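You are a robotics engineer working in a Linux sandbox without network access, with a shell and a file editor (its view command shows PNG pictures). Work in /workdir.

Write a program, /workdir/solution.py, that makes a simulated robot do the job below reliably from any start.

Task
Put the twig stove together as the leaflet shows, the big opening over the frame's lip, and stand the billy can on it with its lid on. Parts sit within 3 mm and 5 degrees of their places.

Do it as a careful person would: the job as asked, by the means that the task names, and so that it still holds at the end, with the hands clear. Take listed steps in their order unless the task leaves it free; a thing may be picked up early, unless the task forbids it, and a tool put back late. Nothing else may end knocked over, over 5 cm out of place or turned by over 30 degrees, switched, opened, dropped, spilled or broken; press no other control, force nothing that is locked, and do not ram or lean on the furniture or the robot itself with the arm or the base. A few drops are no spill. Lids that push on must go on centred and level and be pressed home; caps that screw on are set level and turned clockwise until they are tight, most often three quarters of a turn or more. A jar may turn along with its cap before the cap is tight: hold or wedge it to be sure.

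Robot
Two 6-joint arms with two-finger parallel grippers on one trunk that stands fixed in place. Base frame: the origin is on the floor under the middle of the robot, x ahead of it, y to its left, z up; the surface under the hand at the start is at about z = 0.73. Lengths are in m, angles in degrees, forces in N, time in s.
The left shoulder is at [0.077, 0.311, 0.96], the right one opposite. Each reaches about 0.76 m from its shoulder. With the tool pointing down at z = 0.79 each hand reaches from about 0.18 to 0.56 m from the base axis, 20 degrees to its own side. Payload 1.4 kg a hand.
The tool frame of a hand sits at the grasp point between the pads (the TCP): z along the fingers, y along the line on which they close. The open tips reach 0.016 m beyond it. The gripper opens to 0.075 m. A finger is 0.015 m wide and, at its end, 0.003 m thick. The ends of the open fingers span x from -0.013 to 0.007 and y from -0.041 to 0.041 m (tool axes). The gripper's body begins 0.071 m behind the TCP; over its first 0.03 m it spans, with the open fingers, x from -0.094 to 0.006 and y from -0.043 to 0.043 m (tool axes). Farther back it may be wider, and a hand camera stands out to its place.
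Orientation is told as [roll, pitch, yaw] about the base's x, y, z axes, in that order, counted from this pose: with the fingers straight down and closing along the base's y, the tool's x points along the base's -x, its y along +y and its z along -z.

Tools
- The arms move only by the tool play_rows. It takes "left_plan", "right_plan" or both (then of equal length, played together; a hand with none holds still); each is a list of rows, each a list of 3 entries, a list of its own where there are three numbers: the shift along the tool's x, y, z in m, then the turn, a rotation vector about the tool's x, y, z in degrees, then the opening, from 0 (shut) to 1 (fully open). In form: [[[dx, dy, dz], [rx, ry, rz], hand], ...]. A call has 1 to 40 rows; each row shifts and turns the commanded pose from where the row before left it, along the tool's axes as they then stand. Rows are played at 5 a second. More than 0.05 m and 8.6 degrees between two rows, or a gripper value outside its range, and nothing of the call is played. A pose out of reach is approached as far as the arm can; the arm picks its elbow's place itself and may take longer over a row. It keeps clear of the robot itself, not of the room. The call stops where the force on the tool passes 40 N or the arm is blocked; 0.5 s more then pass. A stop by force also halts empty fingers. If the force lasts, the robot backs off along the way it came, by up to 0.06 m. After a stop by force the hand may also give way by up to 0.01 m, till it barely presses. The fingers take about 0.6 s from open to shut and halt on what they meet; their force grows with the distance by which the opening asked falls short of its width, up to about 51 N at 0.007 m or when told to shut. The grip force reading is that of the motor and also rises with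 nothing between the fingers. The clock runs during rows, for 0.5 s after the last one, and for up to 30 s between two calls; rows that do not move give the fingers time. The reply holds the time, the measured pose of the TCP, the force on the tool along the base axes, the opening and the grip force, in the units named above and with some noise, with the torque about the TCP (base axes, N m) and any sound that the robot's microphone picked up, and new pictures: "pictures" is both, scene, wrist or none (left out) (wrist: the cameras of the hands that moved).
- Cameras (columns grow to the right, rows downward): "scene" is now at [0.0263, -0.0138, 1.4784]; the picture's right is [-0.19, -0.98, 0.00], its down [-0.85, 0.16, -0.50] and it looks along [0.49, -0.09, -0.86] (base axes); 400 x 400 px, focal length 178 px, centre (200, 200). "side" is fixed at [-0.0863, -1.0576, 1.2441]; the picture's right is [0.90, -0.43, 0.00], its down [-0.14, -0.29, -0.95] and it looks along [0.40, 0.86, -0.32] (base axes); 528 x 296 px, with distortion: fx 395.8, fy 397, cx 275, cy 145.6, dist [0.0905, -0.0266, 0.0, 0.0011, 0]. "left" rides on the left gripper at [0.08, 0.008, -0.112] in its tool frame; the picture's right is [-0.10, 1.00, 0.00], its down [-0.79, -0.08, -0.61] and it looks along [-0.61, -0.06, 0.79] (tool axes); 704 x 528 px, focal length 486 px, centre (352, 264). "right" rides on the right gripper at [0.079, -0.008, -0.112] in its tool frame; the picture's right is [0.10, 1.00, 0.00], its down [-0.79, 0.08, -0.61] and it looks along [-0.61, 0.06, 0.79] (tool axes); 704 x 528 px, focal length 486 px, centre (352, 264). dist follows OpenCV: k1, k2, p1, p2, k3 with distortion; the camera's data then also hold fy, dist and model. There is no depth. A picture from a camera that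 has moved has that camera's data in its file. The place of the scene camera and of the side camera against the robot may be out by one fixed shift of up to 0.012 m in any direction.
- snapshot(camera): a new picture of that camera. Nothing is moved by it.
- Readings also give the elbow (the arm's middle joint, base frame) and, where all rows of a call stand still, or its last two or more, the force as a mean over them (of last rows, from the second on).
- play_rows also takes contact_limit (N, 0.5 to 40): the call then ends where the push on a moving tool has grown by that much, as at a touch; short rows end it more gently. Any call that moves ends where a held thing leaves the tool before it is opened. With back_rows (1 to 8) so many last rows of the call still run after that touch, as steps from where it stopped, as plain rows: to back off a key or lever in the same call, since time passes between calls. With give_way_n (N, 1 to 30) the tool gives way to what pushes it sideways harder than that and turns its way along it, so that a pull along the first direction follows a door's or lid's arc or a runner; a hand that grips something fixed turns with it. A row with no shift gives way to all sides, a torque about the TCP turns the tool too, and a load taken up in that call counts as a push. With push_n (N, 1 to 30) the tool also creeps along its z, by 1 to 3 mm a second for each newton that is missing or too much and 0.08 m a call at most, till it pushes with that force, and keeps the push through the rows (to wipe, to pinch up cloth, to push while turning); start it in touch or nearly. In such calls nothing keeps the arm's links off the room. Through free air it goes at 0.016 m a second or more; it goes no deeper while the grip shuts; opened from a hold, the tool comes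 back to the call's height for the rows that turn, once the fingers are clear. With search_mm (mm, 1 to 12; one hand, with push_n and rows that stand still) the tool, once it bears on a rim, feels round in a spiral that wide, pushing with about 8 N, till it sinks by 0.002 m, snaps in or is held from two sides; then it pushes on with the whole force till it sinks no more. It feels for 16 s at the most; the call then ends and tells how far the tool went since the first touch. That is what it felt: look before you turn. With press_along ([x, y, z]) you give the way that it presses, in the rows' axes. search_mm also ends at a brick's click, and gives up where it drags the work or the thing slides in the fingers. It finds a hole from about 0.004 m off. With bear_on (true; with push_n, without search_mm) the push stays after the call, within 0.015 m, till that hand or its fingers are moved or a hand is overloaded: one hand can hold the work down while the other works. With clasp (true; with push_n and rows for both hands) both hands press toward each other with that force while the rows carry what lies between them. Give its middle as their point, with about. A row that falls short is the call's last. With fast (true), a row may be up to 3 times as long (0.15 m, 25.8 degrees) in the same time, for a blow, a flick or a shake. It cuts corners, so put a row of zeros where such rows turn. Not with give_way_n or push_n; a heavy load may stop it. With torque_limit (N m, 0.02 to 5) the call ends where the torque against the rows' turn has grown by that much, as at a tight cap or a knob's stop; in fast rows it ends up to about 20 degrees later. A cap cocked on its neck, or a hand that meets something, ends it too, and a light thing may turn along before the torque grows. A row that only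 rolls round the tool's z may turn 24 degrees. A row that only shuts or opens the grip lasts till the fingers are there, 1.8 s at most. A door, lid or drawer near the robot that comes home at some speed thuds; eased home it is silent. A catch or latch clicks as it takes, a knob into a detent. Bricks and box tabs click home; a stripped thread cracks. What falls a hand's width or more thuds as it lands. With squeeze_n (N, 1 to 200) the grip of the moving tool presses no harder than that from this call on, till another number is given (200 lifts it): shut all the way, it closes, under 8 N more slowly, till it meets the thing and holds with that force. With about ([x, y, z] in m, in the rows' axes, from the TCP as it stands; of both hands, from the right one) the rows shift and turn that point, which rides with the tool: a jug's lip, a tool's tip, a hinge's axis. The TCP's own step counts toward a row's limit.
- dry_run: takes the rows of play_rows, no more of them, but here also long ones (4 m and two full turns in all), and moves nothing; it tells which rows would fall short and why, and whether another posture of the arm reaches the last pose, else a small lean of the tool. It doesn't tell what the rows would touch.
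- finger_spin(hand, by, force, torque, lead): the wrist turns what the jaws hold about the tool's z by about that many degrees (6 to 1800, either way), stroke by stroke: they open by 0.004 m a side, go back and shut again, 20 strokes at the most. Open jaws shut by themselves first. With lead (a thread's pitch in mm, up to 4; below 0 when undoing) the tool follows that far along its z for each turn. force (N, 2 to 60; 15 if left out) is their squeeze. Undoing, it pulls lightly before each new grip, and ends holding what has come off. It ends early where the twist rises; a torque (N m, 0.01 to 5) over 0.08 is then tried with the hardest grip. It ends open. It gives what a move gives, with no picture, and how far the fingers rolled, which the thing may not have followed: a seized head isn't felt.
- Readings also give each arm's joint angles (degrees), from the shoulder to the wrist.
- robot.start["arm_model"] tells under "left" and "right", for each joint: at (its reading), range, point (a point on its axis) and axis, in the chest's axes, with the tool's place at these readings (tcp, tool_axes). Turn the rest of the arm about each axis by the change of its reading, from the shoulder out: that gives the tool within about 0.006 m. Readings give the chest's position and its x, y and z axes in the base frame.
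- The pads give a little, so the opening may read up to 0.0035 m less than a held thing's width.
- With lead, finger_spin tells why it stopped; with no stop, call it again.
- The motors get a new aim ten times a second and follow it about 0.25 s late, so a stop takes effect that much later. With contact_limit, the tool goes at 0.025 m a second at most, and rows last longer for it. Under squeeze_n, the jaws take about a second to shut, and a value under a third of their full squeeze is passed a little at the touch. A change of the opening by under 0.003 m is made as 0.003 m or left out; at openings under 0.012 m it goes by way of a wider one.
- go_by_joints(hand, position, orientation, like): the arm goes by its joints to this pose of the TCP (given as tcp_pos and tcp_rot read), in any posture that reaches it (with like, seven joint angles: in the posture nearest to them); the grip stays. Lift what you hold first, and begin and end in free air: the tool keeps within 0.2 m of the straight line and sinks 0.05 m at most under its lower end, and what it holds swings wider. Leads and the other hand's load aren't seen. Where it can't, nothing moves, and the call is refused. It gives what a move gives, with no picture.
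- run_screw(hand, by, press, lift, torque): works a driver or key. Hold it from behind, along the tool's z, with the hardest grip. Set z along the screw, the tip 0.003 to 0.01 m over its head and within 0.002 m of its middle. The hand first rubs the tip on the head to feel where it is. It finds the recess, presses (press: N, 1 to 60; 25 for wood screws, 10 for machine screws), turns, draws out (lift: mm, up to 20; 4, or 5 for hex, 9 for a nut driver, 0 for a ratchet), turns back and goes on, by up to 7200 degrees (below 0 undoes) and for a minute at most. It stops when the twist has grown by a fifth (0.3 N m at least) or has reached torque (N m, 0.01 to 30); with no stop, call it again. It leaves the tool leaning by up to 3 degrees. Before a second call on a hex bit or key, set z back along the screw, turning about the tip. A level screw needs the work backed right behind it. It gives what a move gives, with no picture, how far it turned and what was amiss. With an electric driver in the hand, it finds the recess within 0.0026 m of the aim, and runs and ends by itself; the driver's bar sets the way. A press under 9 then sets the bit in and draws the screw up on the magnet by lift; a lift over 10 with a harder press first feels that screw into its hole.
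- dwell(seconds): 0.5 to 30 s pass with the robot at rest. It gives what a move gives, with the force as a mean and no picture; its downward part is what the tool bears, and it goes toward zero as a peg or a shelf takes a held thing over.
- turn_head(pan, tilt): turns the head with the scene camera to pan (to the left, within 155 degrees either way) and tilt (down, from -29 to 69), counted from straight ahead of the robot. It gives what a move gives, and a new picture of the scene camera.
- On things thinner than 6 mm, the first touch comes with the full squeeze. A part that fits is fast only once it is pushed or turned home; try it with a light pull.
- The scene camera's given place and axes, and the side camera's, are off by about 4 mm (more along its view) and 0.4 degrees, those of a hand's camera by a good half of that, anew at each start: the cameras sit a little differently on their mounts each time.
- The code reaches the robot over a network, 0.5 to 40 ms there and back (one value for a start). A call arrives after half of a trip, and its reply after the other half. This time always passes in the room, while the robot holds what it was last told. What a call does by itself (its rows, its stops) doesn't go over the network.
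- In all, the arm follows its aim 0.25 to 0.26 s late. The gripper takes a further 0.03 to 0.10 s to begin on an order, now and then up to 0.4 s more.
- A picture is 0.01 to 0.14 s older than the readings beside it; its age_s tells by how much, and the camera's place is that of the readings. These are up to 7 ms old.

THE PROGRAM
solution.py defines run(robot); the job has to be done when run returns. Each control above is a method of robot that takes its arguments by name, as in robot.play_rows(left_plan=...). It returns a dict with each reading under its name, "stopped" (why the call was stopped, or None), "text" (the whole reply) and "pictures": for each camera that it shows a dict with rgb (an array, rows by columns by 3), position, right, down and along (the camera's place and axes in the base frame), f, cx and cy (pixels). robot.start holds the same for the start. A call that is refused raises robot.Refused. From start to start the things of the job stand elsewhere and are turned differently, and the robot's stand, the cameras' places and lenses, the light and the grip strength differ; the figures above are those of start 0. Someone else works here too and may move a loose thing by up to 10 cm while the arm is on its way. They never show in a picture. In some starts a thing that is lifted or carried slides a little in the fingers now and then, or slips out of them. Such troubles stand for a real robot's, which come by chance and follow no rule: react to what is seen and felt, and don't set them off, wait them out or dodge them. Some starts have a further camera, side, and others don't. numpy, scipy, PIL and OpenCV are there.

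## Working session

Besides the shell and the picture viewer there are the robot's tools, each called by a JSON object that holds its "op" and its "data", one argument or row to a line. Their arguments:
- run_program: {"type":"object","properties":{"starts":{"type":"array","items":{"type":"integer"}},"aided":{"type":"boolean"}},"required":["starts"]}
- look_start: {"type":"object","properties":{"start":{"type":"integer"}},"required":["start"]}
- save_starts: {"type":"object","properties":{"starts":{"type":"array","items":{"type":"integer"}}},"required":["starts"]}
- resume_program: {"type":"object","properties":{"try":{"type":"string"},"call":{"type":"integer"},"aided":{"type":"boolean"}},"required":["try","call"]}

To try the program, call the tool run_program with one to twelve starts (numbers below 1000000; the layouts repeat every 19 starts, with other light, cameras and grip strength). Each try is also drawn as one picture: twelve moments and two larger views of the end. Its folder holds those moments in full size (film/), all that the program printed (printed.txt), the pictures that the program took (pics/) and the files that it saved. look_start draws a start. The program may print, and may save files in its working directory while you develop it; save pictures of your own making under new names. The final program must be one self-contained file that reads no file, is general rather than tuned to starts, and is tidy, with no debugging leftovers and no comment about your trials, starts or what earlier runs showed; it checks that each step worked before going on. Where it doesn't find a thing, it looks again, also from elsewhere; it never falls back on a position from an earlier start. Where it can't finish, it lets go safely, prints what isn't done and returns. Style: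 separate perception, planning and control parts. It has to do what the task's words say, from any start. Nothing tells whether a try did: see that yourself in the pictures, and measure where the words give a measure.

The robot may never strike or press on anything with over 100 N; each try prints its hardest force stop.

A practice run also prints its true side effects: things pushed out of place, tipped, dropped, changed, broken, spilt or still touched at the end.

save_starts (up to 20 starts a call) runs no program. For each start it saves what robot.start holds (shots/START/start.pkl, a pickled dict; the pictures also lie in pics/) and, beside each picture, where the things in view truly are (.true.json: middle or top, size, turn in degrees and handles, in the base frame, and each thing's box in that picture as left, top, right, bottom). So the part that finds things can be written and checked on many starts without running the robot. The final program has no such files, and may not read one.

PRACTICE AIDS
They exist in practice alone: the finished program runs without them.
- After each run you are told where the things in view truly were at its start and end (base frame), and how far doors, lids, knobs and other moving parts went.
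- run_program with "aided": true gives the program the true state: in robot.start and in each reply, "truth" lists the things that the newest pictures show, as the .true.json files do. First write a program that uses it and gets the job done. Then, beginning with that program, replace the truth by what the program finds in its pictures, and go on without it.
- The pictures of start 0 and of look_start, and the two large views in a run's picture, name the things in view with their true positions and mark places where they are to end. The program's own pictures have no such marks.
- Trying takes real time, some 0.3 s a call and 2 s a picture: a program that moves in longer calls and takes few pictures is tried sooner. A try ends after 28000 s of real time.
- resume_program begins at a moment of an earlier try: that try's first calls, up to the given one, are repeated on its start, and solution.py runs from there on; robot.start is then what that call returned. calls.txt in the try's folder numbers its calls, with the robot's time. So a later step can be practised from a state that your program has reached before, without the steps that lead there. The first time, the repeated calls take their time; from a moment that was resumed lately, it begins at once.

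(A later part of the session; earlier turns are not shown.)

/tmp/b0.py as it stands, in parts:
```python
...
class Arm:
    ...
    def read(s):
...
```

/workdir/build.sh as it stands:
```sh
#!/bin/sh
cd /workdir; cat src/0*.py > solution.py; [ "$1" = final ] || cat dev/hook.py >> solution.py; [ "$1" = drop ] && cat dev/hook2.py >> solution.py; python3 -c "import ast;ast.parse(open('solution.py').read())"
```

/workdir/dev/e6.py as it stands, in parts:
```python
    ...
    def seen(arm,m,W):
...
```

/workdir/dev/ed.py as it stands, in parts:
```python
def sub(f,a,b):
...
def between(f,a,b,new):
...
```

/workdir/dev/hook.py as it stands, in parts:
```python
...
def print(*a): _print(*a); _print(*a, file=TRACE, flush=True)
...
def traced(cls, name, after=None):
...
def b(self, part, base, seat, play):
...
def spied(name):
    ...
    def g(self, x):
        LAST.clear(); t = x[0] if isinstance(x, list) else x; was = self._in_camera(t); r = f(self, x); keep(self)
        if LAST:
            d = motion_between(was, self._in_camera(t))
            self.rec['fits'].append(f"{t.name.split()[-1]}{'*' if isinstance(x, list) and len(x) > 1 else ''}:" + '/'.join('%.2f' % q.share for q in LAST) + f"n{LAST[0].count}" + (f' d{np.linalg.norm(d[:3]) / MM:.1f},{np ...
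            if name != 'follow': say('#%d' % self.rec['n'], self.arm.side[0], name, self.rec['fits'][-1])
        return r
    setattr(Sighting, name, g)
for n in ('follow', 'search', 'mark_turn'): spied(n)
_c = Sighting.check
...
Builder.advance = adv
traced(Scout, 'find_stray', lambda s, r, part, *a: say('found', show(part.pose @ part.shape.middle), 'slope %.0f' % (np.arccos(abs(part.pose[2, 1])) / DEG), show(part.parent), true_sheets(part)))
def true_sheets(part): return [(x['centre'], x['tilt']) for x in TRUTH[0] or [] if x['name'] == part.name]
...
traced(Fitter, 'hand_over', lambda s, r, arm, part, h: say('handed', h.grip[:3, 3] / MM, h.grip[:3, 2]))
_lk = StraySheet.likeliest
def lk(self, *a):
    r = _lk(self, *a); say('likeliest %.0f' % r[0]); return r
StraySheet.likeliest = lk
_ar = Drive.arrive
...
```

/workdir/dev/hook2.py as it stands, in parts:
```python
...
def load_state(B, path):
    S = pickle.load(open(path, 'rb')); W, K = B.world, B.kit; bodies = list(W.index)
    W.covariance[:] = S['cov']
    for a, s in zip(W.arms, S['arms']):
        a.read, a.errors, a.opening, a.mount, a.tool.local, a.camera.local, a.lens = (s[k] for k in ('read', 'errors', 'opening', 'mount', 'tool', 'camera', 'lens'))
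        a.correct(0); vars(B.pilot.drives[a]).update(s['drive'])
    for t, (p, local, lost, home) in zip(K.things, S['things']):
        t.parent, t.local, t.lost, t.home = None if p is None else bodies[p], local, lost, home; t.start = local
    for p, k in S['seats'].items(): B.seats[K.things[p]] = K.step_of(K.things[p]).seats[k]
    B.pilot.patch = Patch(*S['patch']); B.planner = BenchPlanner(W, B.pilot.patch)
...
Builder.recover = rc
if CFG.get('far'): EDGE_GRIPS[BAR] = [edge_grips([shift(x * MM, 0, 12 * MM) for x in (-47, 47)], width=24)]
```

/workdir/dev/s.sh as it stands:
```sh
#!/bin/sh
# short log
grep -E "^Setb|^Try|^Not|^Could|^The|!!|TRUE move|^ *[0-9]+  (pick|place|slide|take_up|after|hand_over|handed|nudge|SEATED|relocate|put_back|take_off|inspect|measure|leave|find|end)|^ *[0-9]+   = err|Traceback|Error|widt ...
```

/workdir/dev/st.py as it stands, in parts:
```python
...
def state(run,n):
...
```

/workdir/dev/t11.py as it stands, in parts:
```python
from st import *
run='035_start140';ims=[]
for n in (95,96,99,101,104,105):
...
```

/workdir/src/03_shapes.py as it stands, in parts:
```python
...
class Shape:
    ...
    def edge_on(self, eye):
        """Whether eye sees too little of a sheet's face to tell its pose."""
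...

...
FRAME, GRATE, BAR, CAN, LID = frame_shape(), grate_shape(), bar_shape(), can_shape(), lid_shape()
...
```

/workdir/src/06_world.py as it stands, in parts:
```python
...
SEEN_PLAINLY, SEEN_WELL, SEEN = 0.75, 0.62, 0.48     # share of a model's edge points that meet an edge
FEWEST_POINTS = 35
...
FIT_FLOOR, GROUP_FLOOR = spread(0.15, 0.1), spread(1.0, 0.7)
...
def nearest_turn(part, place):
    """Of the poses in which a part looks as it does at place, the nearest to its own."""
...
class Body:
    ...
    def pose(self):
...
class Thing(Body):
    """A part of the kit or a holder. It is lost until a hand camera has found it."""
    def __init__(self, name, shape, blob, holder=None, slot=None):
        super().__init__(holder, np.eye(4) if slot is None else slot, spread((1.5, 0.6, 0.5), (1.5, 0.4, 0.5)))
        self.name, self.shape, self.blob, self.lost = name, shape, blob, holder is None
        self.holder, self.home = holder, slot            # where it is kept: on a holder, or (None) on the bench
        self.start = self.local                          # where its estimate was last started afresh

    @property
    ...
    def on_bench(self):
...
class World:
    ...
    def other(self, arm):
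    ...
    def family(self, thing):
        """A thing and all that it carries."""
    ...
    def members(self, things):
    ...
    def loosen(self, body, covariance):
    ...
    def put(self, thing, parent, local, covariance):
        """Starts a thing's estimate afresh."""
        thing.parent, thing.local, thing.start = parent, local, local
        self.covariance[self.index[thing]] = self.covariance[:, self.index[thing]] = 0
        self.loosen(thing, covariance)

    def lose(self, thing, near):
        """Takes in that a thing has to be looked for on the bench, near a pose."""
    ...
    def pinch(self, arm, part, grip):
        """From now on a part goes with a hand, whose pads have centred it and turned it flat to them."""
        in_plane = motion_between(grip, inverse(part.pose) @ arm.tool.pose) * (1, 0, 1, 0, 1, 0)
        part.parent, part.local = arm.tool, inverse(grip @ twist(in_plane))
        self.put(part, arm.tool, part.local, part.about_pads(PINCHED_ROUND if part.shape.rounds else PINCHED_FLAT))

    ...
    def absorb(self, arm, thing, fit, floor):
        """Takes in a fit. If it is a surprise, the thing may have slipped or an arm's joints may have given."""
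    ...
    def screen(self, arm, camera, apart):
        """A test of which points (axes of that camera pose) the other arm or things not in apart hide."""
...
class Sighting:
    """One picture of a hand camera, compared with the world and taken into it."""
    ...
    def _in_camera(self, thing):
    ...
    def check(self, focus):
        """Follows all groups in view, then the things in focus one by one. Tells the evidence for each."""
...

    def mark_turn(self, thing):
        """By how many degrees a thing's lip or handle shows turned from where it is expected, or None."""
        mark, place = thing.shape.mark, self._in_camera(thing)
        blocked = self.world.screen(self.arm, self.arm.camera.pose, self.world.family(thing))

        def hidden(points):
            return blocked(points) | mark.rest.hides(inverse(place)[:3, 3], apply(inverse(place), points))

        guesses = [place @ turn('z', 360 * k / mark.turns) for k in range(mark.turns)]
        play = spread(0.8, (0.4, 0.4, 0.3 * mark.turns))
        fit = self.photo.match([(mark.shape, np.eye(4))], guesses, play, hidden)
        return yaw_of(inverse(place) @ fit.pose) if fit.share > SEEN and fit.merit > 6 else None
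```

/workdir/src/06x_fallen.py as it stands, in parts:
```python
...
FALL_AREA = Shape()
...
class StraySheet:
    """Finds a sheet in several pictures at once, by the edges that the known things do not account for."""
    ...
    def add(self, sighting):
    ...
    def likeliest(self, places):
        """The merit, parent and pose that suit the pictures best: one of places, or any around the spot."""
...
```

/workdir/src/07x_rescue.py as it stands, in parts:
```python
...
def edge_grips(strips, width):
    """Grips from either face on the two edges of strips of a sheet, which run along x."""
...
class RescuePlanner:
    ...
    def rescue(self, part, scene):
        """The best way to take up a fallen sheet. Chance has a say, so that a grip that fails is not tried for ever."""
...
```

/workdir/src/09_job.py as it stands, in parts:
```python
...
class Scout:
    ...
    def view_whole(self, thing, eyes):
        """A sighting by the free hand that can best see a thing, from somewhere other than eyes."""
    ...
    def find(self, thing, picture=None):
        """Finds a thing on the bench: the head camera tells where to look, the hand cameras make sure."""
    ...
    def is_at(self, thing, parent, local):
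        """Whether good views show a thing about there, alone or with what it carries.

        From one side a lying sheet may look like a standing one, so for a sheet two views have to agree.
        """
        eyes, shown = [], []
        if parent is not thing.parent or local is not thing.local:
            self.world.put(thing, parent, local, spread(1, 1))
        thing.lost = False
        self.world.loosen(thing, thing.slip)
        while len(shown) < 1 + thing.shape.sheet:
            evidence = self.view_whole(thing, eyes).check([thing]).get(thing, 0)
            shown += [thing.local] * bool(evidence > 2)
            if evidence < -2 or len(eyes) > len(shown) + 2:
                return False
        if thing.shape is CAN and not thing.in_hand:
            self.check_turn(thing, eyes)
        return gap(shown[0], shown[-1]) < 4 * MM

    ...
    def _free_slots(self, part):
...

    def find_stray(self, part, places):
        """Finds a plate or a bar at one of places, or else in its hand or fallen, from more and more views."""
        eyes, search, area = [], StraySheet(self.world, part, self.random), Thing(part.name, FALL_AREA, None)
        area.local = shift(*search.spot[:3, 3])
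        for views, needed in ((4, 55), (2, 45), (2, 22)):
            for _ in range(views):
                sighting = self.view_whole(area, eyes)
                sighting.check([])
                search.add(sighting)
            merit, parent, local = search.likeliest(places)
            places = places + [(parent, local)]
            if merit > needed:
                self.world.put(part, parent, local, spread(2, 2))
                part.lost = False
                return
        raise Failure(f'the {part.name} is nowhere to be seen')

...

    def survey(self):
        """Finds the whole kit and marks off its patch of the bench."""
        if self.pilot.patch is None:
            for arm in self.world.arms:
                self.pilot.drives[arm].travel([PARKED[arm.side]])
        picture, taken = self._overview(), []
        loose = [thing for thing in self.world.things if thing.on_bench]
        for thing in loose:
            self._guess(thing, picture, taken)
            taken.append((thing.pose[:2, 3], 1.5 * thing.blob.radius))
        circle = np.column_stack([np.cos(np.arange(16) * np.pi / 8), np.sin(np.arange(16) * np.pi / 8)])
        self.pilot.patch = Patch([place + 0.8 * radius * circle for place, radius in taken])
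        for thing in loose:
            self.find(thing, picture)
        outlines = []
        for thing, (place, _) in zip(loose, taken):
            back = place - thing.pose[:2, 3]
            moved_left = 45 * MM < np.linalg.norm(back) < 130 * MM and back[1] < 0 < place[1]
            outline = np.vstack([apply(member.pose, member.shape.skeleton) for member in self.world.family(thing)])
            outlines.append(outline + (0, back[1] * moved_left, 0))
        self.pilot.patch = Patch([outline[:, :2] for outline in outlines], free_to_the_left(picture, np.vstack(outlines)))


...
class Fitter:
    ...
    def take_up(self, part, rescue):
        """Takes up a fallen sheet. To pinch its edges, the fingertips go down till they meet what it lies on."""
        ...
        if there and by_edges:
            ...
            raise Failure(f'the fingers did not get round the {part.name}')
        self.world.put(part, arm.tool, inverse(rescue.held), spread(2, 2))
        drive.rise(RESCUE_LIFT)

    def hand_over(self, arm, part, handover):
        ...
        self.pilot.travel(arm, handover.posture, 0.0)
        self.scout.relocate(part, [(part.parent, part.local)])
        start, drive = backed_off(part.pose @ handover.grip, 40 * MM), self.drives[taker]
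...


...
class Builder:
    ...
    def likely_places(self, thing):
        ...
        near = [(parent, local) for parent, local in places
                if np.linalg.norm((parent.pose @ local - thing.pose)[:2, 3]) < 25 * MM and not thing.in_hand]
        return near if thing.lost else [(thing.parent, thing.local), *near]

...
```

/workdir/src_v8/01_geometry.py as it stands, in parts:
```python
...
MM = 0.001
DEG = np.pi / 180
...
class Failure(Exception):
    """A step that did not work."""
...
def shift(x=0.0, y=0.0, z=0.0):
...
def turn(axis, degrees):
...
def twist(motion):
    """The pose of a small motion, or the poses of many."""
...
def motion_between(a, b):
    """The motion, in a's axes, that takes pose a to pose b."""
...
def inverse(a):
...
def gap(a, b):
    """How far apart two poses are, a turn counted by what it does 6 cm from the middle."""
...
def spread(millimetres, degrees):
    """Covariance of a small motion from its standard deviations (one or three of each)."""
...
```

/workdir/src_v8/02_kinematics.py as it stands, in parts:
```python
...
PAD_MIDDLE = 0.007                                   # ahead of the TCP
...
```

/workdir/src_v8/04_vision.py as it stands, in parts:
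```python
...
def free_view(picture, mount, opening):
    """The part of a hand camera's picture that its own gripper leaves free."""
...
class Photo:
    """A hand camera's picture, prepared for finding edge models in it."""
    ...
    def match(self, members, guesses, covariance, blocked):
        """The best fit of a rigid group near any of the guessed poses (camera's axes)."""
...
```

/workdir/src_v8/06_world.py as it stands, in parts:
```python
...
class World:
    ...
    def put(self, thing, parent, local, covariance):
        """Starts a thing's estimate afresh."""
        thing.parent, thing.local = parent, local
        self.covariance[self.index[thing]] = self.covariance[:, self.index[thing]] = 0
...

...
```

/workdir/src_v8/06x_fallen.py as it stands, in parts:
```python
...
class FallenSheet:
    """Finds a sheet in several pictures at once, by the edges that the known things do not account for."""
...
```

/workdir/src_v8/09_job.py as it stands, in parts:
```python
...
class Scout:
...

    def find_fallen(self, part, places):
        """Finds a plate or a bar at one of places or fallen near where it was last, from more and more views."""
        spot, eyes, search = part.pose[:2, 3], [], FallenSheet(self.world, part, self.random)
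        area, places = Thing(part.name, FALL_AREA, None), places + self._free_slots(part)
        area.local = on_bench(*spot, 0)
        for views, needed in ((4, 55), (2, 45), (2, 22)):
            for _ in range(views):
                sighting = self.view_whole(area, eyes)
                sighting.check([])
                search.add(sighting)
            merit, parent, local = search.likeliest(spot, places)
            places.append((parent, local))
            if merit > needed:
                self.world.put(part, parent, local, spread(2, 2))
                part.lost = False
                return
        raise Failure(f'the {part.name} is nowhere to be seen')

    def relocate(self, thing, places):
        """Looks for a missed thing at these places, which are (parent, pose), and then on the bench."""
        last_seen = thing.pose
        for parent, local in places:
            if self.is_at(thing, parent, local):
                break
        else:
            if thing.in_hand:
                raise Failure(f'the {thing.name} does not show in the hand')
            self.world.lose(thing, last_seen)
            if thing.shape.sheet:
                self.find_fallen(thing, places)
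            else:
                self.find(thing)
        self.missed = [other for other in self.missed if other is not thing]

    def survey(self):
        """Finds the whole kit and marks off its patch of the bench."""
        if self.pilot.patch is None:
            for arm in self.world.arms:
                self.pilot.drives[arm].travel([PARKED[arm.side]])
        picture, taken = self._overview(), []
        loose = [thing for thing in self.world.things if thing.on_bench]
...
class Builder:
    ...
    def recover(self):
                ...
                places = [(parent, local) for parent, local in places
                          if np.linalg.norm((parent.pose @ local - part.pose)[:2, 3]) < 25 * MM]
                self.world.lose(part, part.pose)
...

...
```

View /workdir/v/a.png

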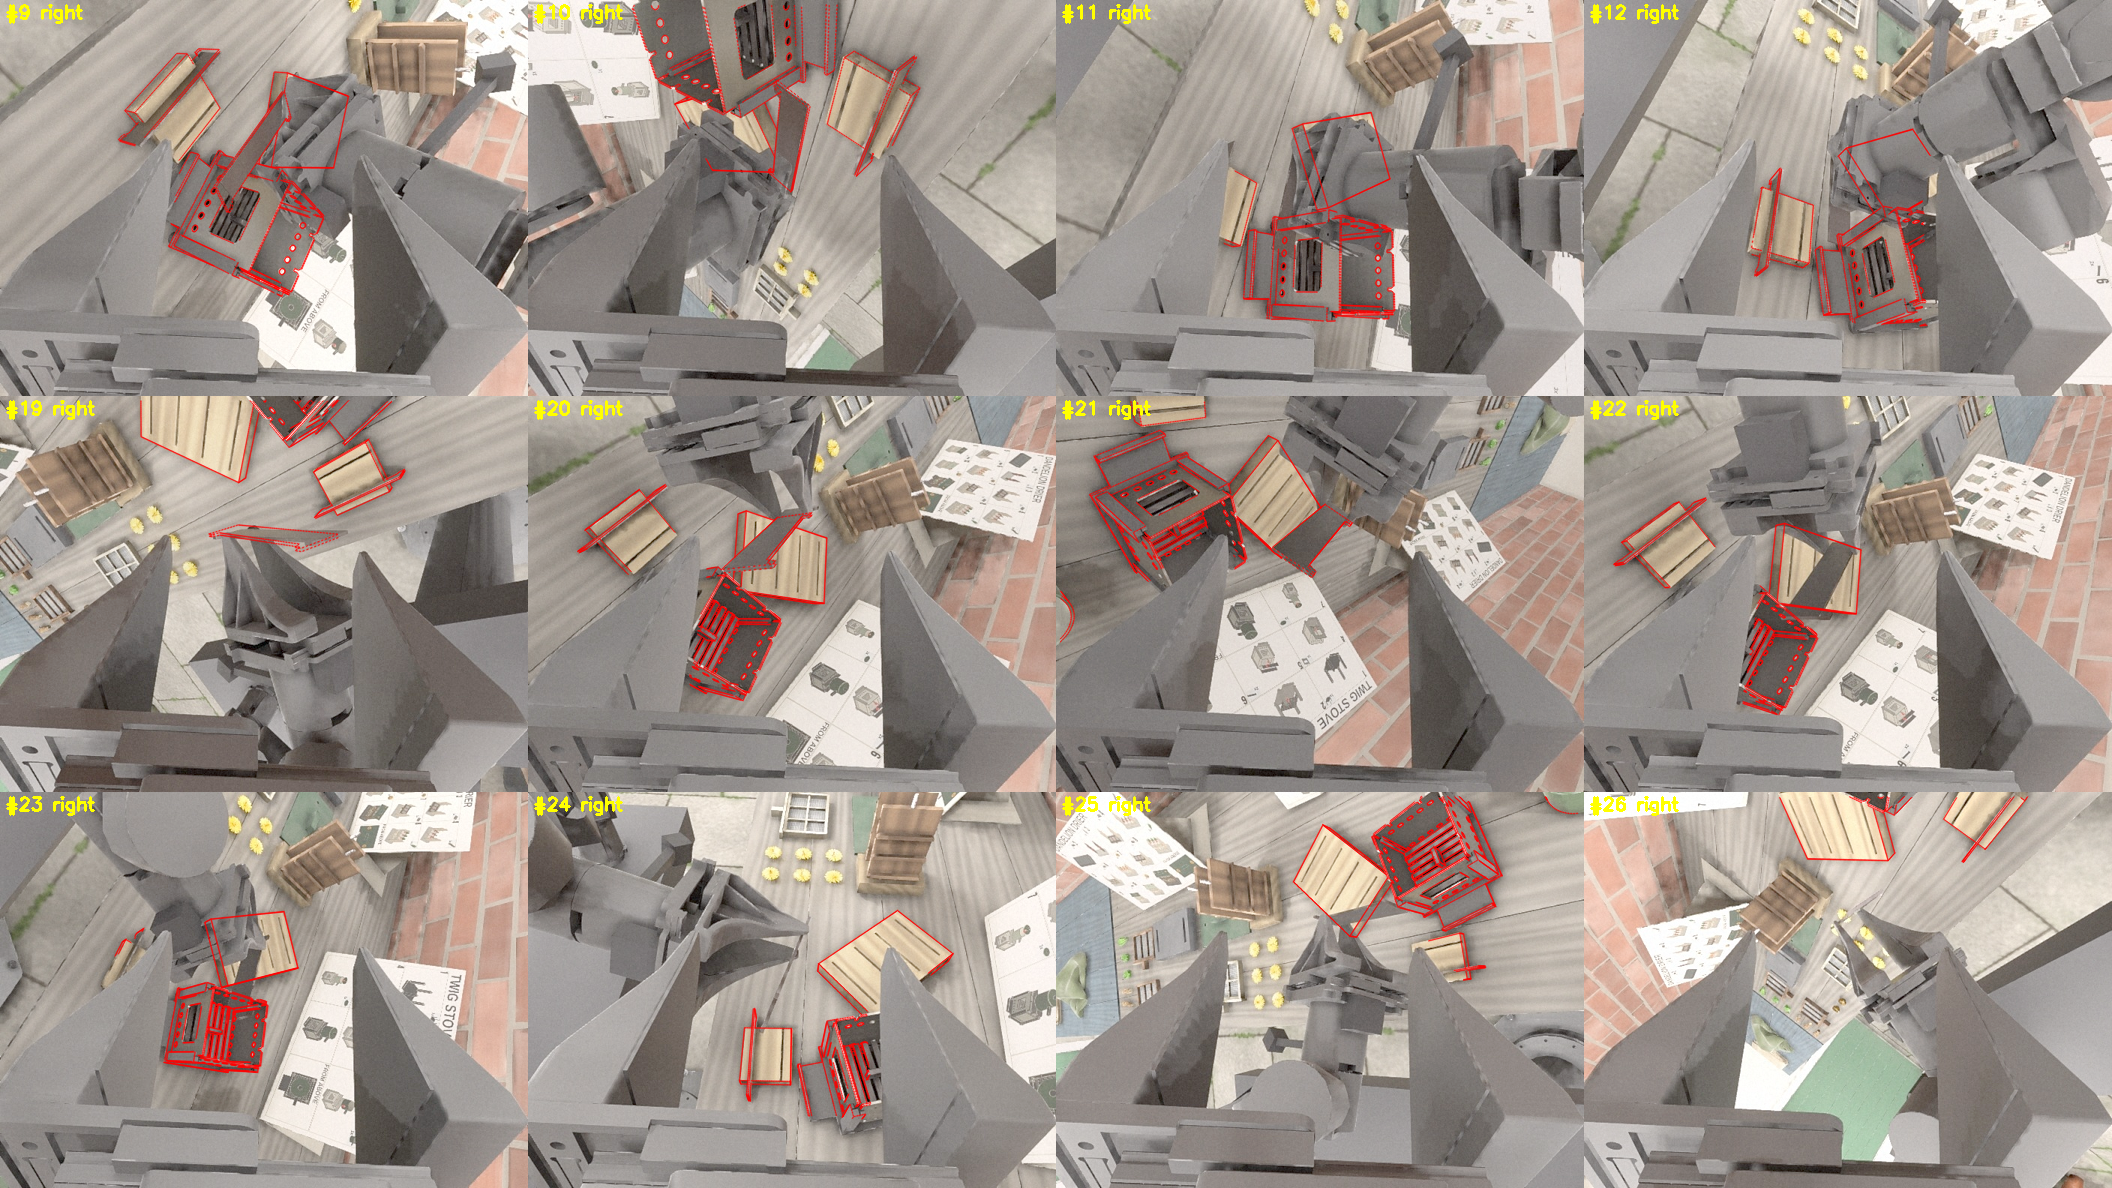

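```bash
cd /workdir; diff src_v8/06x_fallen.py src/06x_fallen.py | head -20; cp src_v8/06x_fallen.py src/06x_fallen.py; cd dev; cat > e.py <<'E'
from ed import *
sub('src/06_', "thing.parent, thing.local, thing.start = parent, local, local", "thing.parent, thing.local = parent, local")
sub('src/06_', "        self.start = self.local                          # where its estimate was last started afresh\n",
 "        self.grip = None                                 # the tool's pose, in its axes, when it was last pinched\n")
sub('src/06_', """        part.parent, part.local = arm.tool, inverse(grip @ twist(in_plane))
""", """        part.parent, part.local, part.grip = arm.tool, inverse(grip @ twist(in_plane)), grip
""")
sub('src/06_', """    def mark_turn(self, thing):
""", '''    def search_hand(self, thing):
        """Looks for a held thing at any swing about the pads. Tells whether it is as expected; None if it is not seen."""
        world, pads, camera = self.world, shift(z=PAD_MIDDLE), self.arm.camera.pose
        guesses = [inverse(camera) @ thing.parent.pose @ pads @ turn('y', angle) @ inverse(thing.grip @ pads)
                   for angle in range(0, 360, 15)]
        guesses = [guess for guess in guesses if not thing.shape.edge_on(inverse(guess)[:3, 3])]
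        group = world.family(thing)
        fit = self.photo.match(world.members(group), guesses, 2 * thing.slip + spread(3, 1), world.screen(self.arm, camera, group))
        if fit.share < SEEN_WELL or fit.count < 2 * FEWEST_POINTS:
            return None
        as_expected = gap(inverse(camera) @ nearest_turn(thing, camera @ fit.pose), self._in_camera(thing)) < 15 * MM
        if not as_expected:
            world.put(thing, thing.parent, inverse(thing.parent.pose) @ camera @ fit.pose, 2 * thing.slip)
        world.absorb(self.arm, thing, fit, FIT_FLOOR)
        return as_expected

    def mark_turn(self, thing):
''')
sub('src/06_', "as_expected = gap(inverse(camera) @ nearest_turn(thing, camera @ fit.pose), self._in_camera(thing)) < 15 * MM", "as_expected = gap(fit.pose, self._in_camera(thing)) < 15 * MM")
between('src/09_', "    def find_stray(self, part, places):", "    def survey", '''    def find_fallen(self, part, places):
        """Finds a plate or a bar at one of places or fallen near where it was last, from more and more views."""
        spot, eyes, search = part.pose[:2, 3], [], FallenSheet(self.world, part, self.random)
        area, places = Thing(part.name, FALL_AREA, None), places + self._free_slots(part)
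        area.local = on_bench(*spot, 0)
        for views, needed in ((4, 55), (2, 45), (2, 22)):
            for _ in range(views):
                sighting = self.view_whole(area, eyes)
                sighting.check([])
                search.add(sighting)
            merit, parent, local = search.likeliest(spot, places)
            places.append((parent, local))
            if merit > needed:
                self.world.put(part, parent, local, spread(2, 2))
                part.lost = False
                return
        raise Failure(f'the {part.name} is nowhere to be seen')

    def find_in_hand(self, part):
        """Finds how a part sits in the fingers, where it may have slid or swung round. Two views have to agree."""
        eyes, shown, part.lost = [], 0, True
        self.world.loosen(part, part.slip)
        for view in range(8):
            sighting = self.view_whole(part, eyes) if view else self.sighting(part.parent.parent)
            sighting.check([])
            as_expected = sighting.search_hand(part)
            shown = shown if as_expected is None else shown * as_expected + 1
            if shown == 2:
                part.lost = False
                return
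        raise Failure(f'the {part.name} does not show in the hand')

    def relocate(self, thing, places=()):
        """Looks for a missed thing in its hand, or at these places, which are (parent, pose), and then on the bench."""
        last_seen = thing.pose
        if thing.in_hand:
            self.find_in_hand(thing)
        elif not any(self.is_at(thing, parent, local) for parent, local in places):
            self.world.lose(thing, last_seen)
            if thing.shape.sheet:
                self.find_fallen(thing, places)
            else:
                self.find(thing)
        self.missed = [other for other in self.missed if other is not thing]

''')
sub('src/09_', "if thing.shape is CAN and not thing.in_hand:", "if thing.shape is CAN:")
sub('src/09_', "self.scout.relocate(part, [(part.parent, part.local)])", "self.scout.relocate(part)")
sub('src/09_', "[:2, 3]) < 25 * MM and not thing.in_hand]", "[:2, 3]) < 25 * MM]")
sub('src/09_', """        self.world.put(part, arm.tool, inverse(rescue.held), spread(2, 2))
""", """        self.world.put(part, arm.tool, inverse(rescue.held), spread(2, 2))
        part.grip = rescue.held
""")
sub('dev/hook.py', "traced(Scout, 'find_stray'", "traced(Scout, 'find_fallen'")
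sub('dev/hook.py', "_lk = StraySheet.likeliest", "_lk = FallenSheet.likeliest")
sub('dev/hook.py', "StraySheet.likeliest = lk", "FallenSheet.likeliest = lk")
sub('dev/hook.py', "for n in ('follow', 'search', 'mark_turn'): spied(n)", "for n in ('follow', 'search', 'mark_turn', 'search_hand'): spied(n)")
sub('dev/hook.py', "if name != 'mark_turn' and r > 0 else", "if name != 'mark_turn' and r is not None and (r > 0 or name == 'search_hand') else")
sub('dev/hook2.py', "; t.start = local", "; t.grip = inverse(local)")
E
python3 e.py; cat > t10.py <<'E'
from st import *
for run,ns,gx in (('035_start140',range(95,106),-38),('036_start109',[9,10,11,12,19,20,21,22,23,24,25,26],-47)):
    for n in ns:
        out=[]
        for flip in (0,180):
            B,r=state(run,n);W=B.world;K=B.kit;arm=next(a for a in W.arms if a.side==r['side']);giver=W.other(arm)
            pic={**r['pic'],'rgb':cv2.imdecode(r['pic']['rgb'],1)}
            arm.mount=r['mount'];arm.lens=pic;arm.camera.local=inverse(arm.tool.pose)@r['cam']
            bar=next(b for b in K.bars if b.parent is not K.rest)
            g=edge_grips([shift(gx*MM,0,12*MM)],width=24).tools; g=g[np.argmin([np.linalg.norm(t[:3,2]-(0,-1,0)) for t in g])]@turn('z',flip)
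            W.put(bar,giver.tool,inverse(g),spread(2,2));bar.lost=True;bar.grip=g;W.loosen(bar,bar.slip)
            s=Sighting.__new__(Sighting);s.world,s.arm=W,arm;s.photo=Photo(pic,free_view(pic,arm.mount,arm.opening))
            m=s.photo.match;F=[];s.photo.match=lambda *a:(F.append(m(*a)),F[-1])[1]
            t0=time.time();res=s.search_hand(bar);e=motion_between(g,inverse(bar.local))
            out.append('%s %.2f n%d %s %s %.0fs'%(res,F[0].share,F[0].count,(e[:3]/MM).round(),(e[3:]/DEG).round(),time.time()-t0))
        print(run[-3:],n,' || '.join(out))
E
OMP_NUM_THREADS=1 python3 t10.py
```

```text
4c4
< # Perception: a plate or a bar that has fallen, and may lie or lean in any way
---
> # Perception: a plate or a bar that has fallen, or has swung round in the fingers
48c48,55
< class FallenSheet:
---
> def swung_poses(part, count, random):
>     """Random poses of a held sheet's middle: since it was pinched it may have slid, and swung about the pads."""
>     pads, swings = shift(z=PAD_MIDDLE), twist(np.outer(random.uniform(-np.pi, np.pi, count), np.eye(6)[4]))
>     slides = twist(random.normal(size=(count, 6)) * np.sqrt(np.diag(spread((10, 1.5, 10), (2, 0, 2)))))
>     return part.parent.pose @ pads @ slides @ swings @ inverse(pads) @ part.start @ part.shape.middle
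> 
> 
> class StraySheet:
52a60
>         self.spot = part.parent.pose if part.in_hand else upright(part.pose)
86,90c94,99
<     def _outlines(self, spot):
<         """The few poses around a spot at which the sheet's outline meets most edges."""
140 95 None 0.55 n105 [0. 0. 0.] [0. 0. 0.] 1s || False 0.78 n167 [-2. -0. -5.] [ 1. 39.  0.] 1s
140 96 None 0.50 n145 [0. 0. 0.] [0. 0. 0.] 1s || None 0.51 n168 [0. 0. 0.] [0. 0. 0.] 1s
140 97 False 0.68 n154 [-1.  1. 36.] [  -1. -139.    1.] 1s || None 0.55 n143 [0. 0. 0.] [0. 0. 0.] 1s
140 98 False 0.79 n112 [ 4. -3. 10.] [   2. -179.    9.] 1s || False 0.65 n147 [-5. -1. -8.] [ 3. 40. -1.] 1s
140 99 False 0.74 n153 [17. -3. 29.] [  -3. -136.    2.] 1s || False 0.81 n159 [-16.   0.  -3.] [ 1. 42.  0.] 1s
140 100 False 0.79 n165 [17. -2. 31.] [  -1. -139.    0.] 1s || False 0.90 n162 [-16.   2.  -2.] [ 0. 41. -0.] 1s
140 101 False 0.72 n156 [14. -2. 28.] [  -1. -138.    1.] 1s || False 0.79 n152 [-14.   1.  -3.] [-1. 41. -0.] 1s
140 102 False 0.76 n157 [-5.  7. 15.] [  9. 131.  -2.] 1s || False 0.74 n150 [20.  7. 16.] [  4. -46.   7.] 1s
140 103 None 0.61 n101 [0. 0. 0.] [0. 0. 0.] 1s || False 0.85 n93 [-16.   2.   3.] [ 1. 39. -1.] 1s
140 104 None 0.60 n90 [0. 0. 0.] [0. 0. 0.] 1s || None 0.62 n82 [0. 0. 0.] [0. 0. 0.] 1s
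140 105 False 0.78 n157 [13.  4. 33.] [   1. -140.   -3.] 1s || False 0.76 n159 [-9.  4. -3.] [-3. 39. -0.] 1s
109 9 False 0.65 n155 [-4.  2.  1.] [-1. 11.  3.] 1s || False 0.65 n158 [ 3.  1. 28.] [  -1. -168.   -2.] 1s
109 10 False 0.72 n151 [12. -4. -8.] [-4.  6.  1.] 1s || None 0.54 n141 [0. 0. 0.] [0. 0. 0.] 1s
109 11 False 0.70 n167 [ -8.  12. -11.] [ 5. 18. -5.] 1s || False 0.62 n165 [  1.   6. -16.] [-2. 11. -1.] 1s
109 12 False 0.81 n129 [-5. -4. -7.] [ 4. 15.  0.] 1s || False 0.75 n132 [-5.  1. 27.] [  -5. -171.    6.] 1s
109 19 False 0.86 n159 [ 6. -0.  4.] [ 0. 10. -0.] 1s || False 0.82 n158 [-3.  0. 25.] [   2. -170.    0.] 1s
109 20 False 0.68 n156 [10.  4.  1.] [-2. 14.  5.] 1s || None 0.59 n163 [0. 0. 0.] [0. 0. 0.] 1s
109 21 False 0.87 n160 [4. 4. 1.] [-1. 13. -1.] 1s || False 0.82 n166 [-4.  4. 29.] [   1. -167.   -0.] 1s
109 22 False 0.82 n160 [ 7.  8. -2.] [-3. 15.  3.] 1s || False 0.72 n159 [-1.  5. 26.] [   1. -169.    1.] 1s
109 23 False 0.69 n159 [ 9.  9. -0.] [ 0. 16.  3.] 1s || False 0.71 n148 [-4.  3. 24.] [   1. -169.    2.] 1s
109 24 None 0.57 n116 [0. 0. 0.] [0. 0. 0.] 1s || None 0.55 n100 [0. 0. 0.] [0. 0. 0.] 1s
109 25 False 0.68 n157 [ 7. -0.  6.] [-3. 10. -1.] 1s || False 0.68 n158 [-13.   6.  26.] [  -7. -167.    2.] 1s
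109 26 None 0.58 n74 [0. 0. 0.] [0. 0. 0.] 1s || False 0.65 n122 [-3.  1.  9.] [ 0. -7.  1.] 1s
```

```bash
cd /workdir; sed -i 's/for x in (-47, 47)/for x in (-52, 52)/' dev/hook2.py; ./build.sh drop
```

```text
(no output)
```

{"op": "resume_program", "data": {
  "try": "022_start109",
  "call": 246,
  "aided": true
}}

```text
start 109: the program ran to its end; ended at 747 s after 135 calls; force stops 0; side effects: none; picture: runs/037_start109/film.png
truly, at the start (base frame, m): stove frame middle [0.499, -0.038, 0.78], turned -87.0 degrees; fire grate middle [0.324, -0.148, 0.749], turned 137.0 degrees; feed plate middle [0.465, 0.185, 0.786], turned -67.0 degrees; vent plate middle [0.512, 0.204, 0.786], turned -67.0 degrees; vent plate middle [0.558, 0.223, 0.786], turned -67.0 degrees; vent plate middle [0.604, 0.242, 0.786], turned -67.0 degrees; pot bar middle [0.315, 0.027, 0.747], turned -86.0 degrees; pot bar middle [0.357, 0.03, 0.747], turned -86.0 degrees; billy can middle [0.519, -0.189, 0.764], turned -154.0 degrees; billy lid middle [0.342, -0.303, 0.745], turned -123.0 degrees; flower head middle [0.307, 0.475, 0.738], turned -86.0 degrees; flower head middle [0.307, 0.41, 0.738], turned -95.0 degrees; flower head middle [0.37, 0.475, 0.738], turned 93.0 degrees; flower head middle [0.37, 0.41, 0.738], turned -86.0 degrees; flower head middle [0.433, 0.475, 0.738], turned -95.0 degrees; cell tray middle [0.355, 0.615, 0.739], turned -92.0 degrees
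truly, at the end (base frame, m): stove frame middle [0.47, -0.004, 0.78], turned -75.0 degrees; fire grate middle [0.488, 0.001, 0.761], turned 105.0 degrees; feed plate middle [0.437, -0.012, 0.792], turned -75.0 degrees; vent plate middle [0.501, -0.049, 0.792], turned 15.0 degrees; vent plate middle [0.538, 0.015, 0.792], turned -75.0 degrees; vent plate middle [0.474, 0.052, 0.792], turned 15.0 degrees; pot bar middle [0.312, 0.025, 0.747], turned -85.0 degrees; pot bar middle [0.464, -0.005, 0.843], turned -75.0 degrees; billy can middle [0.519, -0.189, 0.764], turned -154.0 degrees; billy lid middle [0.342, -0.303, 0.745], turned -123.0 degrees; bar rest middle [0.333, 0.026, 0.738], turned -85.0 degrees; plate holder middle [0.52, 0.205, 0.741], turned -48.0 degrees; stove leaflet middle [0.788, 0.107, 0.863], turned -96.0 degrees; drier end middle [0.542, 0.392, 0.828], turned -90.0 degrees; flower head middle [0.433, 0.41, 0.738], turned 93.0 degrees
Setback: the fingers did not get round the pot bar.
Setback: the fingers did not get round the pot bar.
Setback: the fingers did not get round the pot bar.
```

{"op": "resume_program", "data": {
  "try": "022_start110",
  "call": 298,
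  "aided": true
}}

```text
start 110: the program ran to its end; ended at 713 s after 51 calls; force stops 0; side effects: none; picture: runs/038_start110/film.png
truly, at the start (base frame, m): stove frame middle [0.64, -0.028, 0.78], turned -71.0 degrees; fire grate middle [0.543, -0.188, 0.749], turned -83.0 degrees; feed plate middle [0.409, 0.166, 0.786], turned -73.0 degrees; vent plate middle [0.456, 0.181, 0.786], turned -73.0 degrees; vent plate middle [0.504, 0.195, 0.786], turned -73.0 degrees; vent plate middle [0.552, 0.21, 0.786], turned -73.0 degrees; pot bar middle [0.456, 0.008, 0.747], turned -98.0 degrees; pot bar middle [0.497, 0.003, 0.747], turned -98.0 degrees; billy can middle [0.662, -0.198, 0.764], turned -89.0 degrees; billy lid middle [0.397, -0.282, 0.745], turned 20.0 degrees; flower head middle [0.407, 0.475, 0.738], turned -86.0 degrees; flower head middle [0.407, 0.41, 0.738], turned -95.0 degrees; bar rest middle [0.476, 0.005, 0.738], turned -98.0 degrees; flower head middle [0.47, 0.475, 0.738], turned 93.0 degrees; flower head middle [0.47, 0.41, 0.738], turned -86.0 degrees; cell tray middle [0.455, 0.615, 0.739], turned -92.0 degrees
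truly, at the end (base frame, m): stove frame middle [0.606, 0.038, 0.78], turned 23.0 degrees; fire grate middle [0.6, 0.055, 0.761], turned 22.0 degrees; feed plate middle [0.62, 0.007, 0.792], turned -157.0 degrees; vent plate middle [0.647, 0.075, 0.792], turned -67.0 degrees; vent plate middle [0.579, 0.103, 0.792], turned 23.0 degrees; vent plate middle [0.552, 0.034, 0.792], turned -67.0 degrees; pot bar middle [0.59, 0.077, 0.843], turned 23.0 degrees; pot bar middle [0.607, 0.032, 0.843], turned -157.0 degrees; billy can middle [0.662, -0.198, 0.764], turned -89.0 degrees; billy lid middle [0.397, -0.282, 0.745], turned 20.0 degrees; bar rest middle [0.469, 0.004, 0.738], turned -98.0 degrees; plate holder middle [0.481, 0.188, 0.741], turned -73.0 degrees; stove leaflet middle [0.882, -0.027, 0.863], turned -85.0 degrees; drier end middle [0.642, 0.392, 0.828], turned -90.0 degrees; drier end middle [0.642, 0.448, 0.828], turned 90.0 degrees; flower head middle [0.47, 0.41, 0.738], turned -86.0 degrees
```

```bash
cd /workdir; for r in $(ls -d runs/03[78]_*); do echo $r; cut -c1-130 $r/trace.txt | grep -E "search_hand|take_up|hand|Setb|width|relocate|SEATED|Error|line|place" | head -70; done
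```

```text
runs/037_start109
   3  relocate pot bar 
  51  take_up pot bar right m7 grip [-50.5  14.8  12. ] [-0.2 -1.  -0. ] tool z [ 0.   0.2 -1. ] open 40
  73   width 28.9
  75  after take_up: width 39.9 [([0.312, 0.025, 0.747], 0), ([0.352, 0.027, 0.747], 90)]
Setback: the fingers did not get round the pot bar.
  75  relocate pot bar 
  85  take_up pot bar left m8 grip [52. 15. 12.] [ 0. -1. -0.] tool z [-0.  0. -1.] open 40
 105   width 28.9
 108  after take_up: width 39.9 [([0.312, 0.025, 0.747], 0), ([0.351, 0.027, 0.747], 90)]
Setback: the fingers did not get round the pot bar.
 108  relocate pot bar 
 115  take_up pot bar left m5 grip [-52.  15.  12.] [ 0. -1. -0.] tool z [ 0. -0. -1.] open 40
 125   width 28.9
 127  after take_up: width 39.9 [([0.312, 0.025, 0.747], 0), ([0.349, 0.027, 0.747], 90)]
Setback: the fingers did not get round the pot bar.
 127  relocate pot bar 
 134  take_up pot bar right m6 grip [52. 15. 12.] [ 0. -1. -0.] tool z [ 0. -0. -1.] open 40
 149   width 23.2
 154  after take_up: width 23.2 [([0.312, 0.025, 0.747], 0), ([0.35, 0.024, 0.844], 90)]
 154  relocate pot bar 
 156   #22 r search_hand bar:0.73n36 (None)
 167   #23 l search_hand bar:0.75n166 d3.3,7.0
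 178   #24 l search_hand bar:0.80n152 d6.1,7.1
 179   hand_over right pot bar 
 189    relocate pot bar
 191     #25 r search_hand bar:0.85n38 (None)
 199     #26 l search_hand bar:0.77n166 d4.6,4.4
 208     #27 l search_hand bar:0.83n153 d5.4,5.4
 219    width 1.1
 224    handed [-2.4  0.  28.6] [ 0.3  0.  -0.9]
 224  relocate pot bar 
 225   #28 l search_hand bar:0.00n0 (None)
 238   #29 r search_hand bar:0.89n159 d2.0,1.3
 252   #30 r search_hand bar:0.90n163 d0.8,0.3
 252  place left pot bar  at[  0. -24. 104.]
 319  SEATED pot bar
runs/038_start110
 531  relocate pot bar 
 560    width 1.3
 564  place right pot bar  at[  0. -24. 104.]
 649  SEATED pot bar
```

```bash
cd /workdir/dev; sed -i 's/, "far": 1//' cfg.json; ./s.sh 035_start130 | tail -42 | cut -c1-150; echo; ./s.sh 035_start135 | grep -B6 -A6 "does not go in" | cut -c1-150
```

```text
1354    width 1.6
1361  place left pot bar  at[  0. -24. 104.]
1440   = err [-0.4 -0.7  0.4] [-2.6 -0.2 -0.2] TRUE [-1.   0.1  0. ] yaw 0 tilt 0 
1440  pick left pot bar tilt28
1456    width 1.6
1462  place left pot bar  at[  0.  24. 104.]
1586   = err [-1.3 -0.2  0.2] [-0.4  0.1 -0.1] TRUE [-0.8 -0.2  0. ] yaw 0 tilt 0 
Setback: no arm can take the billy can to its place.
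1591  relocate frame 
1604  relocate billy can 
Setback: no arm can take the billy can to its place.
1627  relocate frame 
1633  relocate billy can 
Setback: no arm can take the billy can to its place.
1652  relocate frame 
1658  relocate billy can 
Setback: no arm can take the billy can to its place.
1682  relocate frame 
1688  relocate billy can 
1699  slide billy can by right/billy can m3 d[-80.   0.] r-30
1709    !! rebase [-0.  -0.9  2.2 -0.7  0.1  0.1]
1716    width 6.5
1724  relocate billy can 
1743  measure pot bar frame at[  0. -24. 104.] 
1757   = err [-0.8  0.2 -0.1] [-0.1 -0.1 -0. ] TRUE [-1.   0.1  0. ] yaw 0 tilt 0 
1757  measure pot bar frame at[  0.  24. 104.] 
1767   = err [-1.5 -0.3  0.3] [-1.4 -0.   0.1] TRUE [-0.8 -0.2  0. ] yaw 0 tilt 0 
1767  pick right billy can tilt56
1779    width 6.2
1783  place right billy can  at[  0.   0. 128.]
1834   = err [ 0.1 -0.3  0.2] [ 0.3  0.3 -1.6] TRUE [0.1 0.7 0. ] yaw 0 tilt 0 [0, 1]
1834  inspect
1887   = err [-0.1  0.6  0.4] [-0.1  0.  -0.4] TRUE [0.1 0.7 0. ] yaw 0 tilt 0 [0, 1]
1887  pick right lid tilt36
1899    width 18.4
1902  place right lid  at[ 0.  0. 61.]
1946   = err [-0.4  1.1 -0.7] [ 0.1  0.2 -0. ] TRUE [-1.1  1.1  0. ] yaw 89 tilt 0 [1, 0]
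1946  inspect
1990   = err [-0.4  1.1 -0.2] [-0.4  0.1  0. ] TRUE [0.5 1.5 0. ] yaw 29 tilt 0 [1, 0]
1990  leave
The stove is built.
1997  end

 678  place left vent plate  at[-52.   0.  12.]
 760   = err [-0.3 -0.4 -0.2] [ 0.1  0.1 -0.2] TRUE [0.2 0.2 0. ] yaw 0 tilt 0 
 760  pick left feed plate tilt20
 777    width 1.8
 783  place left feed plate  at[  0. -52.  12.]
 823   = err [ -1.7  -2.8 119.3] [-0.3  0.4 -0.1] TRUE [ -0.7  -1.9 120. ] yaw 0 tilt 1 
Setback: the feed plate does not go in.
 955  place left feed plate  at[  0. -52.  12.]
 975   = err [ -1.5   1.7 117.5] [0.2 0.5 0. ] TRUE [ -2.4   3.7 117. ] yaw 0 tilt 0 
Setback: the feed plate does not go in.
1098  place left feed plate  at[  0. -52.  12.]
1191   = err [ 0.1 -0.1  0.1] [-0.2 -0.1  0.1] TRUE [0. 1. 0.] yaw 0 tilt 0 
1191  pick left pot bar tilt28
1205    width 1.6
1210  place left pot bar  at[  0.  24. 104.]
1287   = err [-0.9 -0.1  0.2] [ 2.6 -0.4  0.2] TRUE [-0.5 -1.2  0. ] yaw 0 tilt 0 
```

```bash
cd /workdir; awk '$1>=783 && $1<=1130' runs/035_start135/trace.txt | grep -E "= err|sink|settle|align|bed" | cut -c1-170 | head -90; python3 - <<'E'
import json
for s in (130,):
    print(open(f'/workdir/runs/035_start{s}/printed.txt').read()[:300])
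E
cd dev; ./s.sh 035_start130 | head -30 | cut -c1-150
```

```text
 823   = err [ -1.7  -2.8 119.3] [-0.3  0.4 -0.1] TRUE [ -0.7  -1.9 120. ] yaw 0 tilt 1 
 823   align left feed plate frame at[  0. -52.  12.] 88.0
 827    settle 1 moves -> 1.4
 834    = err [ 0.8 -3.3 95.7] [-0.2  0.1 -0.2] TRUE [ 0.5 -1.2 96. ] yaw 0 tilt 0 
 839    settle 2 moves -> 1.4
 846    = err [ 0.2 -2.3 97. ] [ 0.2  0.4 -0.2] TRUE [-1.2  0.3 96. ] yaw 0 tilt 0 
 858    settle 6 moves -> 1.1
 861   sink from [ 0.8  0.  92.7] to 80: 0.8,-0.1,88.5/0.8 0.7,0.2,88.4/5.7
 861   align left feed plate frame at[  0. -52.  12.] 88.0
 866    settle 3 moves -> 0.5
 877    = err [-0.6 -0.2 97.2] [0.1 0.1 0. ] TRUE [-2.6  2.7 96. ] yaw 0 tilt 0 
 888    settle 5 moves -> 0.6
 893   sink from [ 0.1 -1.2 92.1] to 80: 0.1,-1.2,87.3/0.1 0.4,-1.3,86.9/4.7 -0.1,-0.9,86.7/9.6
 893   align left feed plate frame at[  0. -52.  12.] 88.0
 897    settle 2 moves -> 1.2
 911    = err [ 0.1 -0.1 94.9] [0.  0.1 0. ] TRUE [-1.7  2.5 94. ] yaw 0 tilt 0 
 916    settle 2 moves -> 0.4
 922   sink from [-0.  -0.4 92.7] to 80: -0.6,-1.4,87.8/0.1 -0.5,-1.2,86.9/4.2 -0.2,-1.3,86.5/8.8
 922   align left feed plate frame at[  0. -52.  12.] 88.0
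 927    settle 3 moves -> 1.6
 938    = err [-2.1 -1.3 94.2] [-0.5  0.2  0.1] TRUE [-2.9  1.7 93. ] yaw 0 tilt 1 
 948    settle 5 moves -> 0.5
 955   sink from [-0.5 -0.5 92. ] to 80: 0.2,-1.9,86.7/-0.3 -0.7,-1.3,86.2/4.1 0.4,-2.0,85.9/8.9
 975   = err [ -1.5   1.7 117.5] [0.2 0.5 0. ] TRUE [ -2.4   3.7 117. ] yaw 0 tilt 0 
 975   align left feed plate frame at[  0. -52.  12.] 88.0
 981    settle 2 moves -> 0.8
 987    = err [-0.9 -1.4 96.7] [ 0.1  0.  -0.1] TRUE [-1.9  1.5 96. ] yaw 0 tilt 0 
 997    settle 6 moves -> 1.6
1001   sink from [ 1.3  0.5 92.5] to 80: 2.0,1.1,89.6/2.2 2.0,1.0,89.3/6.8
1001   align left feed plate frame at[  0. -52.  12.] 88.0
1007    settle 3 moves -> 4.3
1012    = err [-3.7 -2.7 97.7] [-0.6  0.5 -0.2] TRUE [-4.3  0.  97. ] yaw 0 tilt 1 
1015    settle 1 moves -> 1.3
1021    = err [-1.5  0.3 97.6] [-0.4  0.   0.4] TRUE [-2.6  2.7 97. ] yaw 1 tilt 0 
1035    settle 6 moves -> 1.4
1042   sink from [-0.9 -1.4 91.9] to 80: -0.4,-1.7,87.9/1.1 -0.4,-1.9,86.8/4.9 -0.1,-1.9,86.3/9.5
1042   align left feed plate frame at[  0. -52.  12.] 88.0
1045    settle 1 moves -> 0.2
1057    = err [-0.9  0.1 97.3] [0.1 0.1 0.1] TRUE [-1.7  2.5 97. ] yaw 0 tilt 0 
1072    settle 6 moves -> 0.5
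1076   sink from [-0.2 -0.4 90.9] to 80: 2.4,1.4,88.9/3.0 2.1,2.0,88.7/7.9
1076   align left feed plate frame at[  0. -52.  12.] 88.0
1078    settle 1 moves -> 0.5
1088    = err [-1.1  0.2 97.9] [-0.3  0.3  0.1] TRUE [-1.7  2.5 97. ] yaw 0 tilt 1 
1094    settle 3 moves -> 0.6
1098   sink from [ 0.5 -0.3 90.9] to 80: 0.5,-0.7,88.6/2.7 0.0,-0.5,88.1/7.2
1127   = err [ -1.1   0.8 122.3] [0.3 0.2 0. ] TRUE [ -1.7   2.5 122. ] yaw 0 tilt 1 
1127   align left feed plate frame at[  0. -52.  12.] 88.0
Setback: the fingers did not get round the vent plate.
Setback: the left arm was stopped (stopped in row 2 (left hand): the held thing left the tool; the commanded pose is now the measured one).
Setback: no arm can take the billy can to its place.
Setback: no arm can take the billy can to its place.
   8  find frame 
  29  find lid 
  37  find billy can 
  71  find plate holder 
 140  find bar rest 
 165  find grate 
 270  slide frame by left/frame m11 d[-42.   0.] r-48
 286    width 13.8
 290   TRUE move of stove frame [-30.  13.   0.] -130.0
 292   TRUE move of stove frame [-4.  2.  0.] -131.0
 294   TRUE move of stove frame [-3.  1.  0.] -132.0
 298  relocate frame 
 364  slide frame by left/frame m10 d[-70. -42.] r-120
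 386    width 13.8
 392   TRUE move of stove frame [-19. -37.   0.] 112.0
 396  relocate frame 
 441  slide grate by right/grate m11 d[0. 0.] r-30
 465    width 6.5
 473  relocate billy can 
 499  relocate grate 
 532  pick left grate tilt36
 559    width 6.5
 563  place left grate  at[ 0.  0. 12.]
 659   = err [-0.2 -0.6  0.3] [-0.2 -0.   0.3] TRUE [0.2 0.  0.2] yaw 0 tilt 0 
 674  slide frame by left/frame m16 d[-70. -98.] r-12
 706    width 13.8
 713   TRUE move of stove frame [-62. -81.   0.] 102.0
 715   TRUE move of stove frame [-2. -3.  0.] 101.0
 719   TRUE move of stove frame [-3. -8.  0.] 100.0
 724  relocate frame 
```

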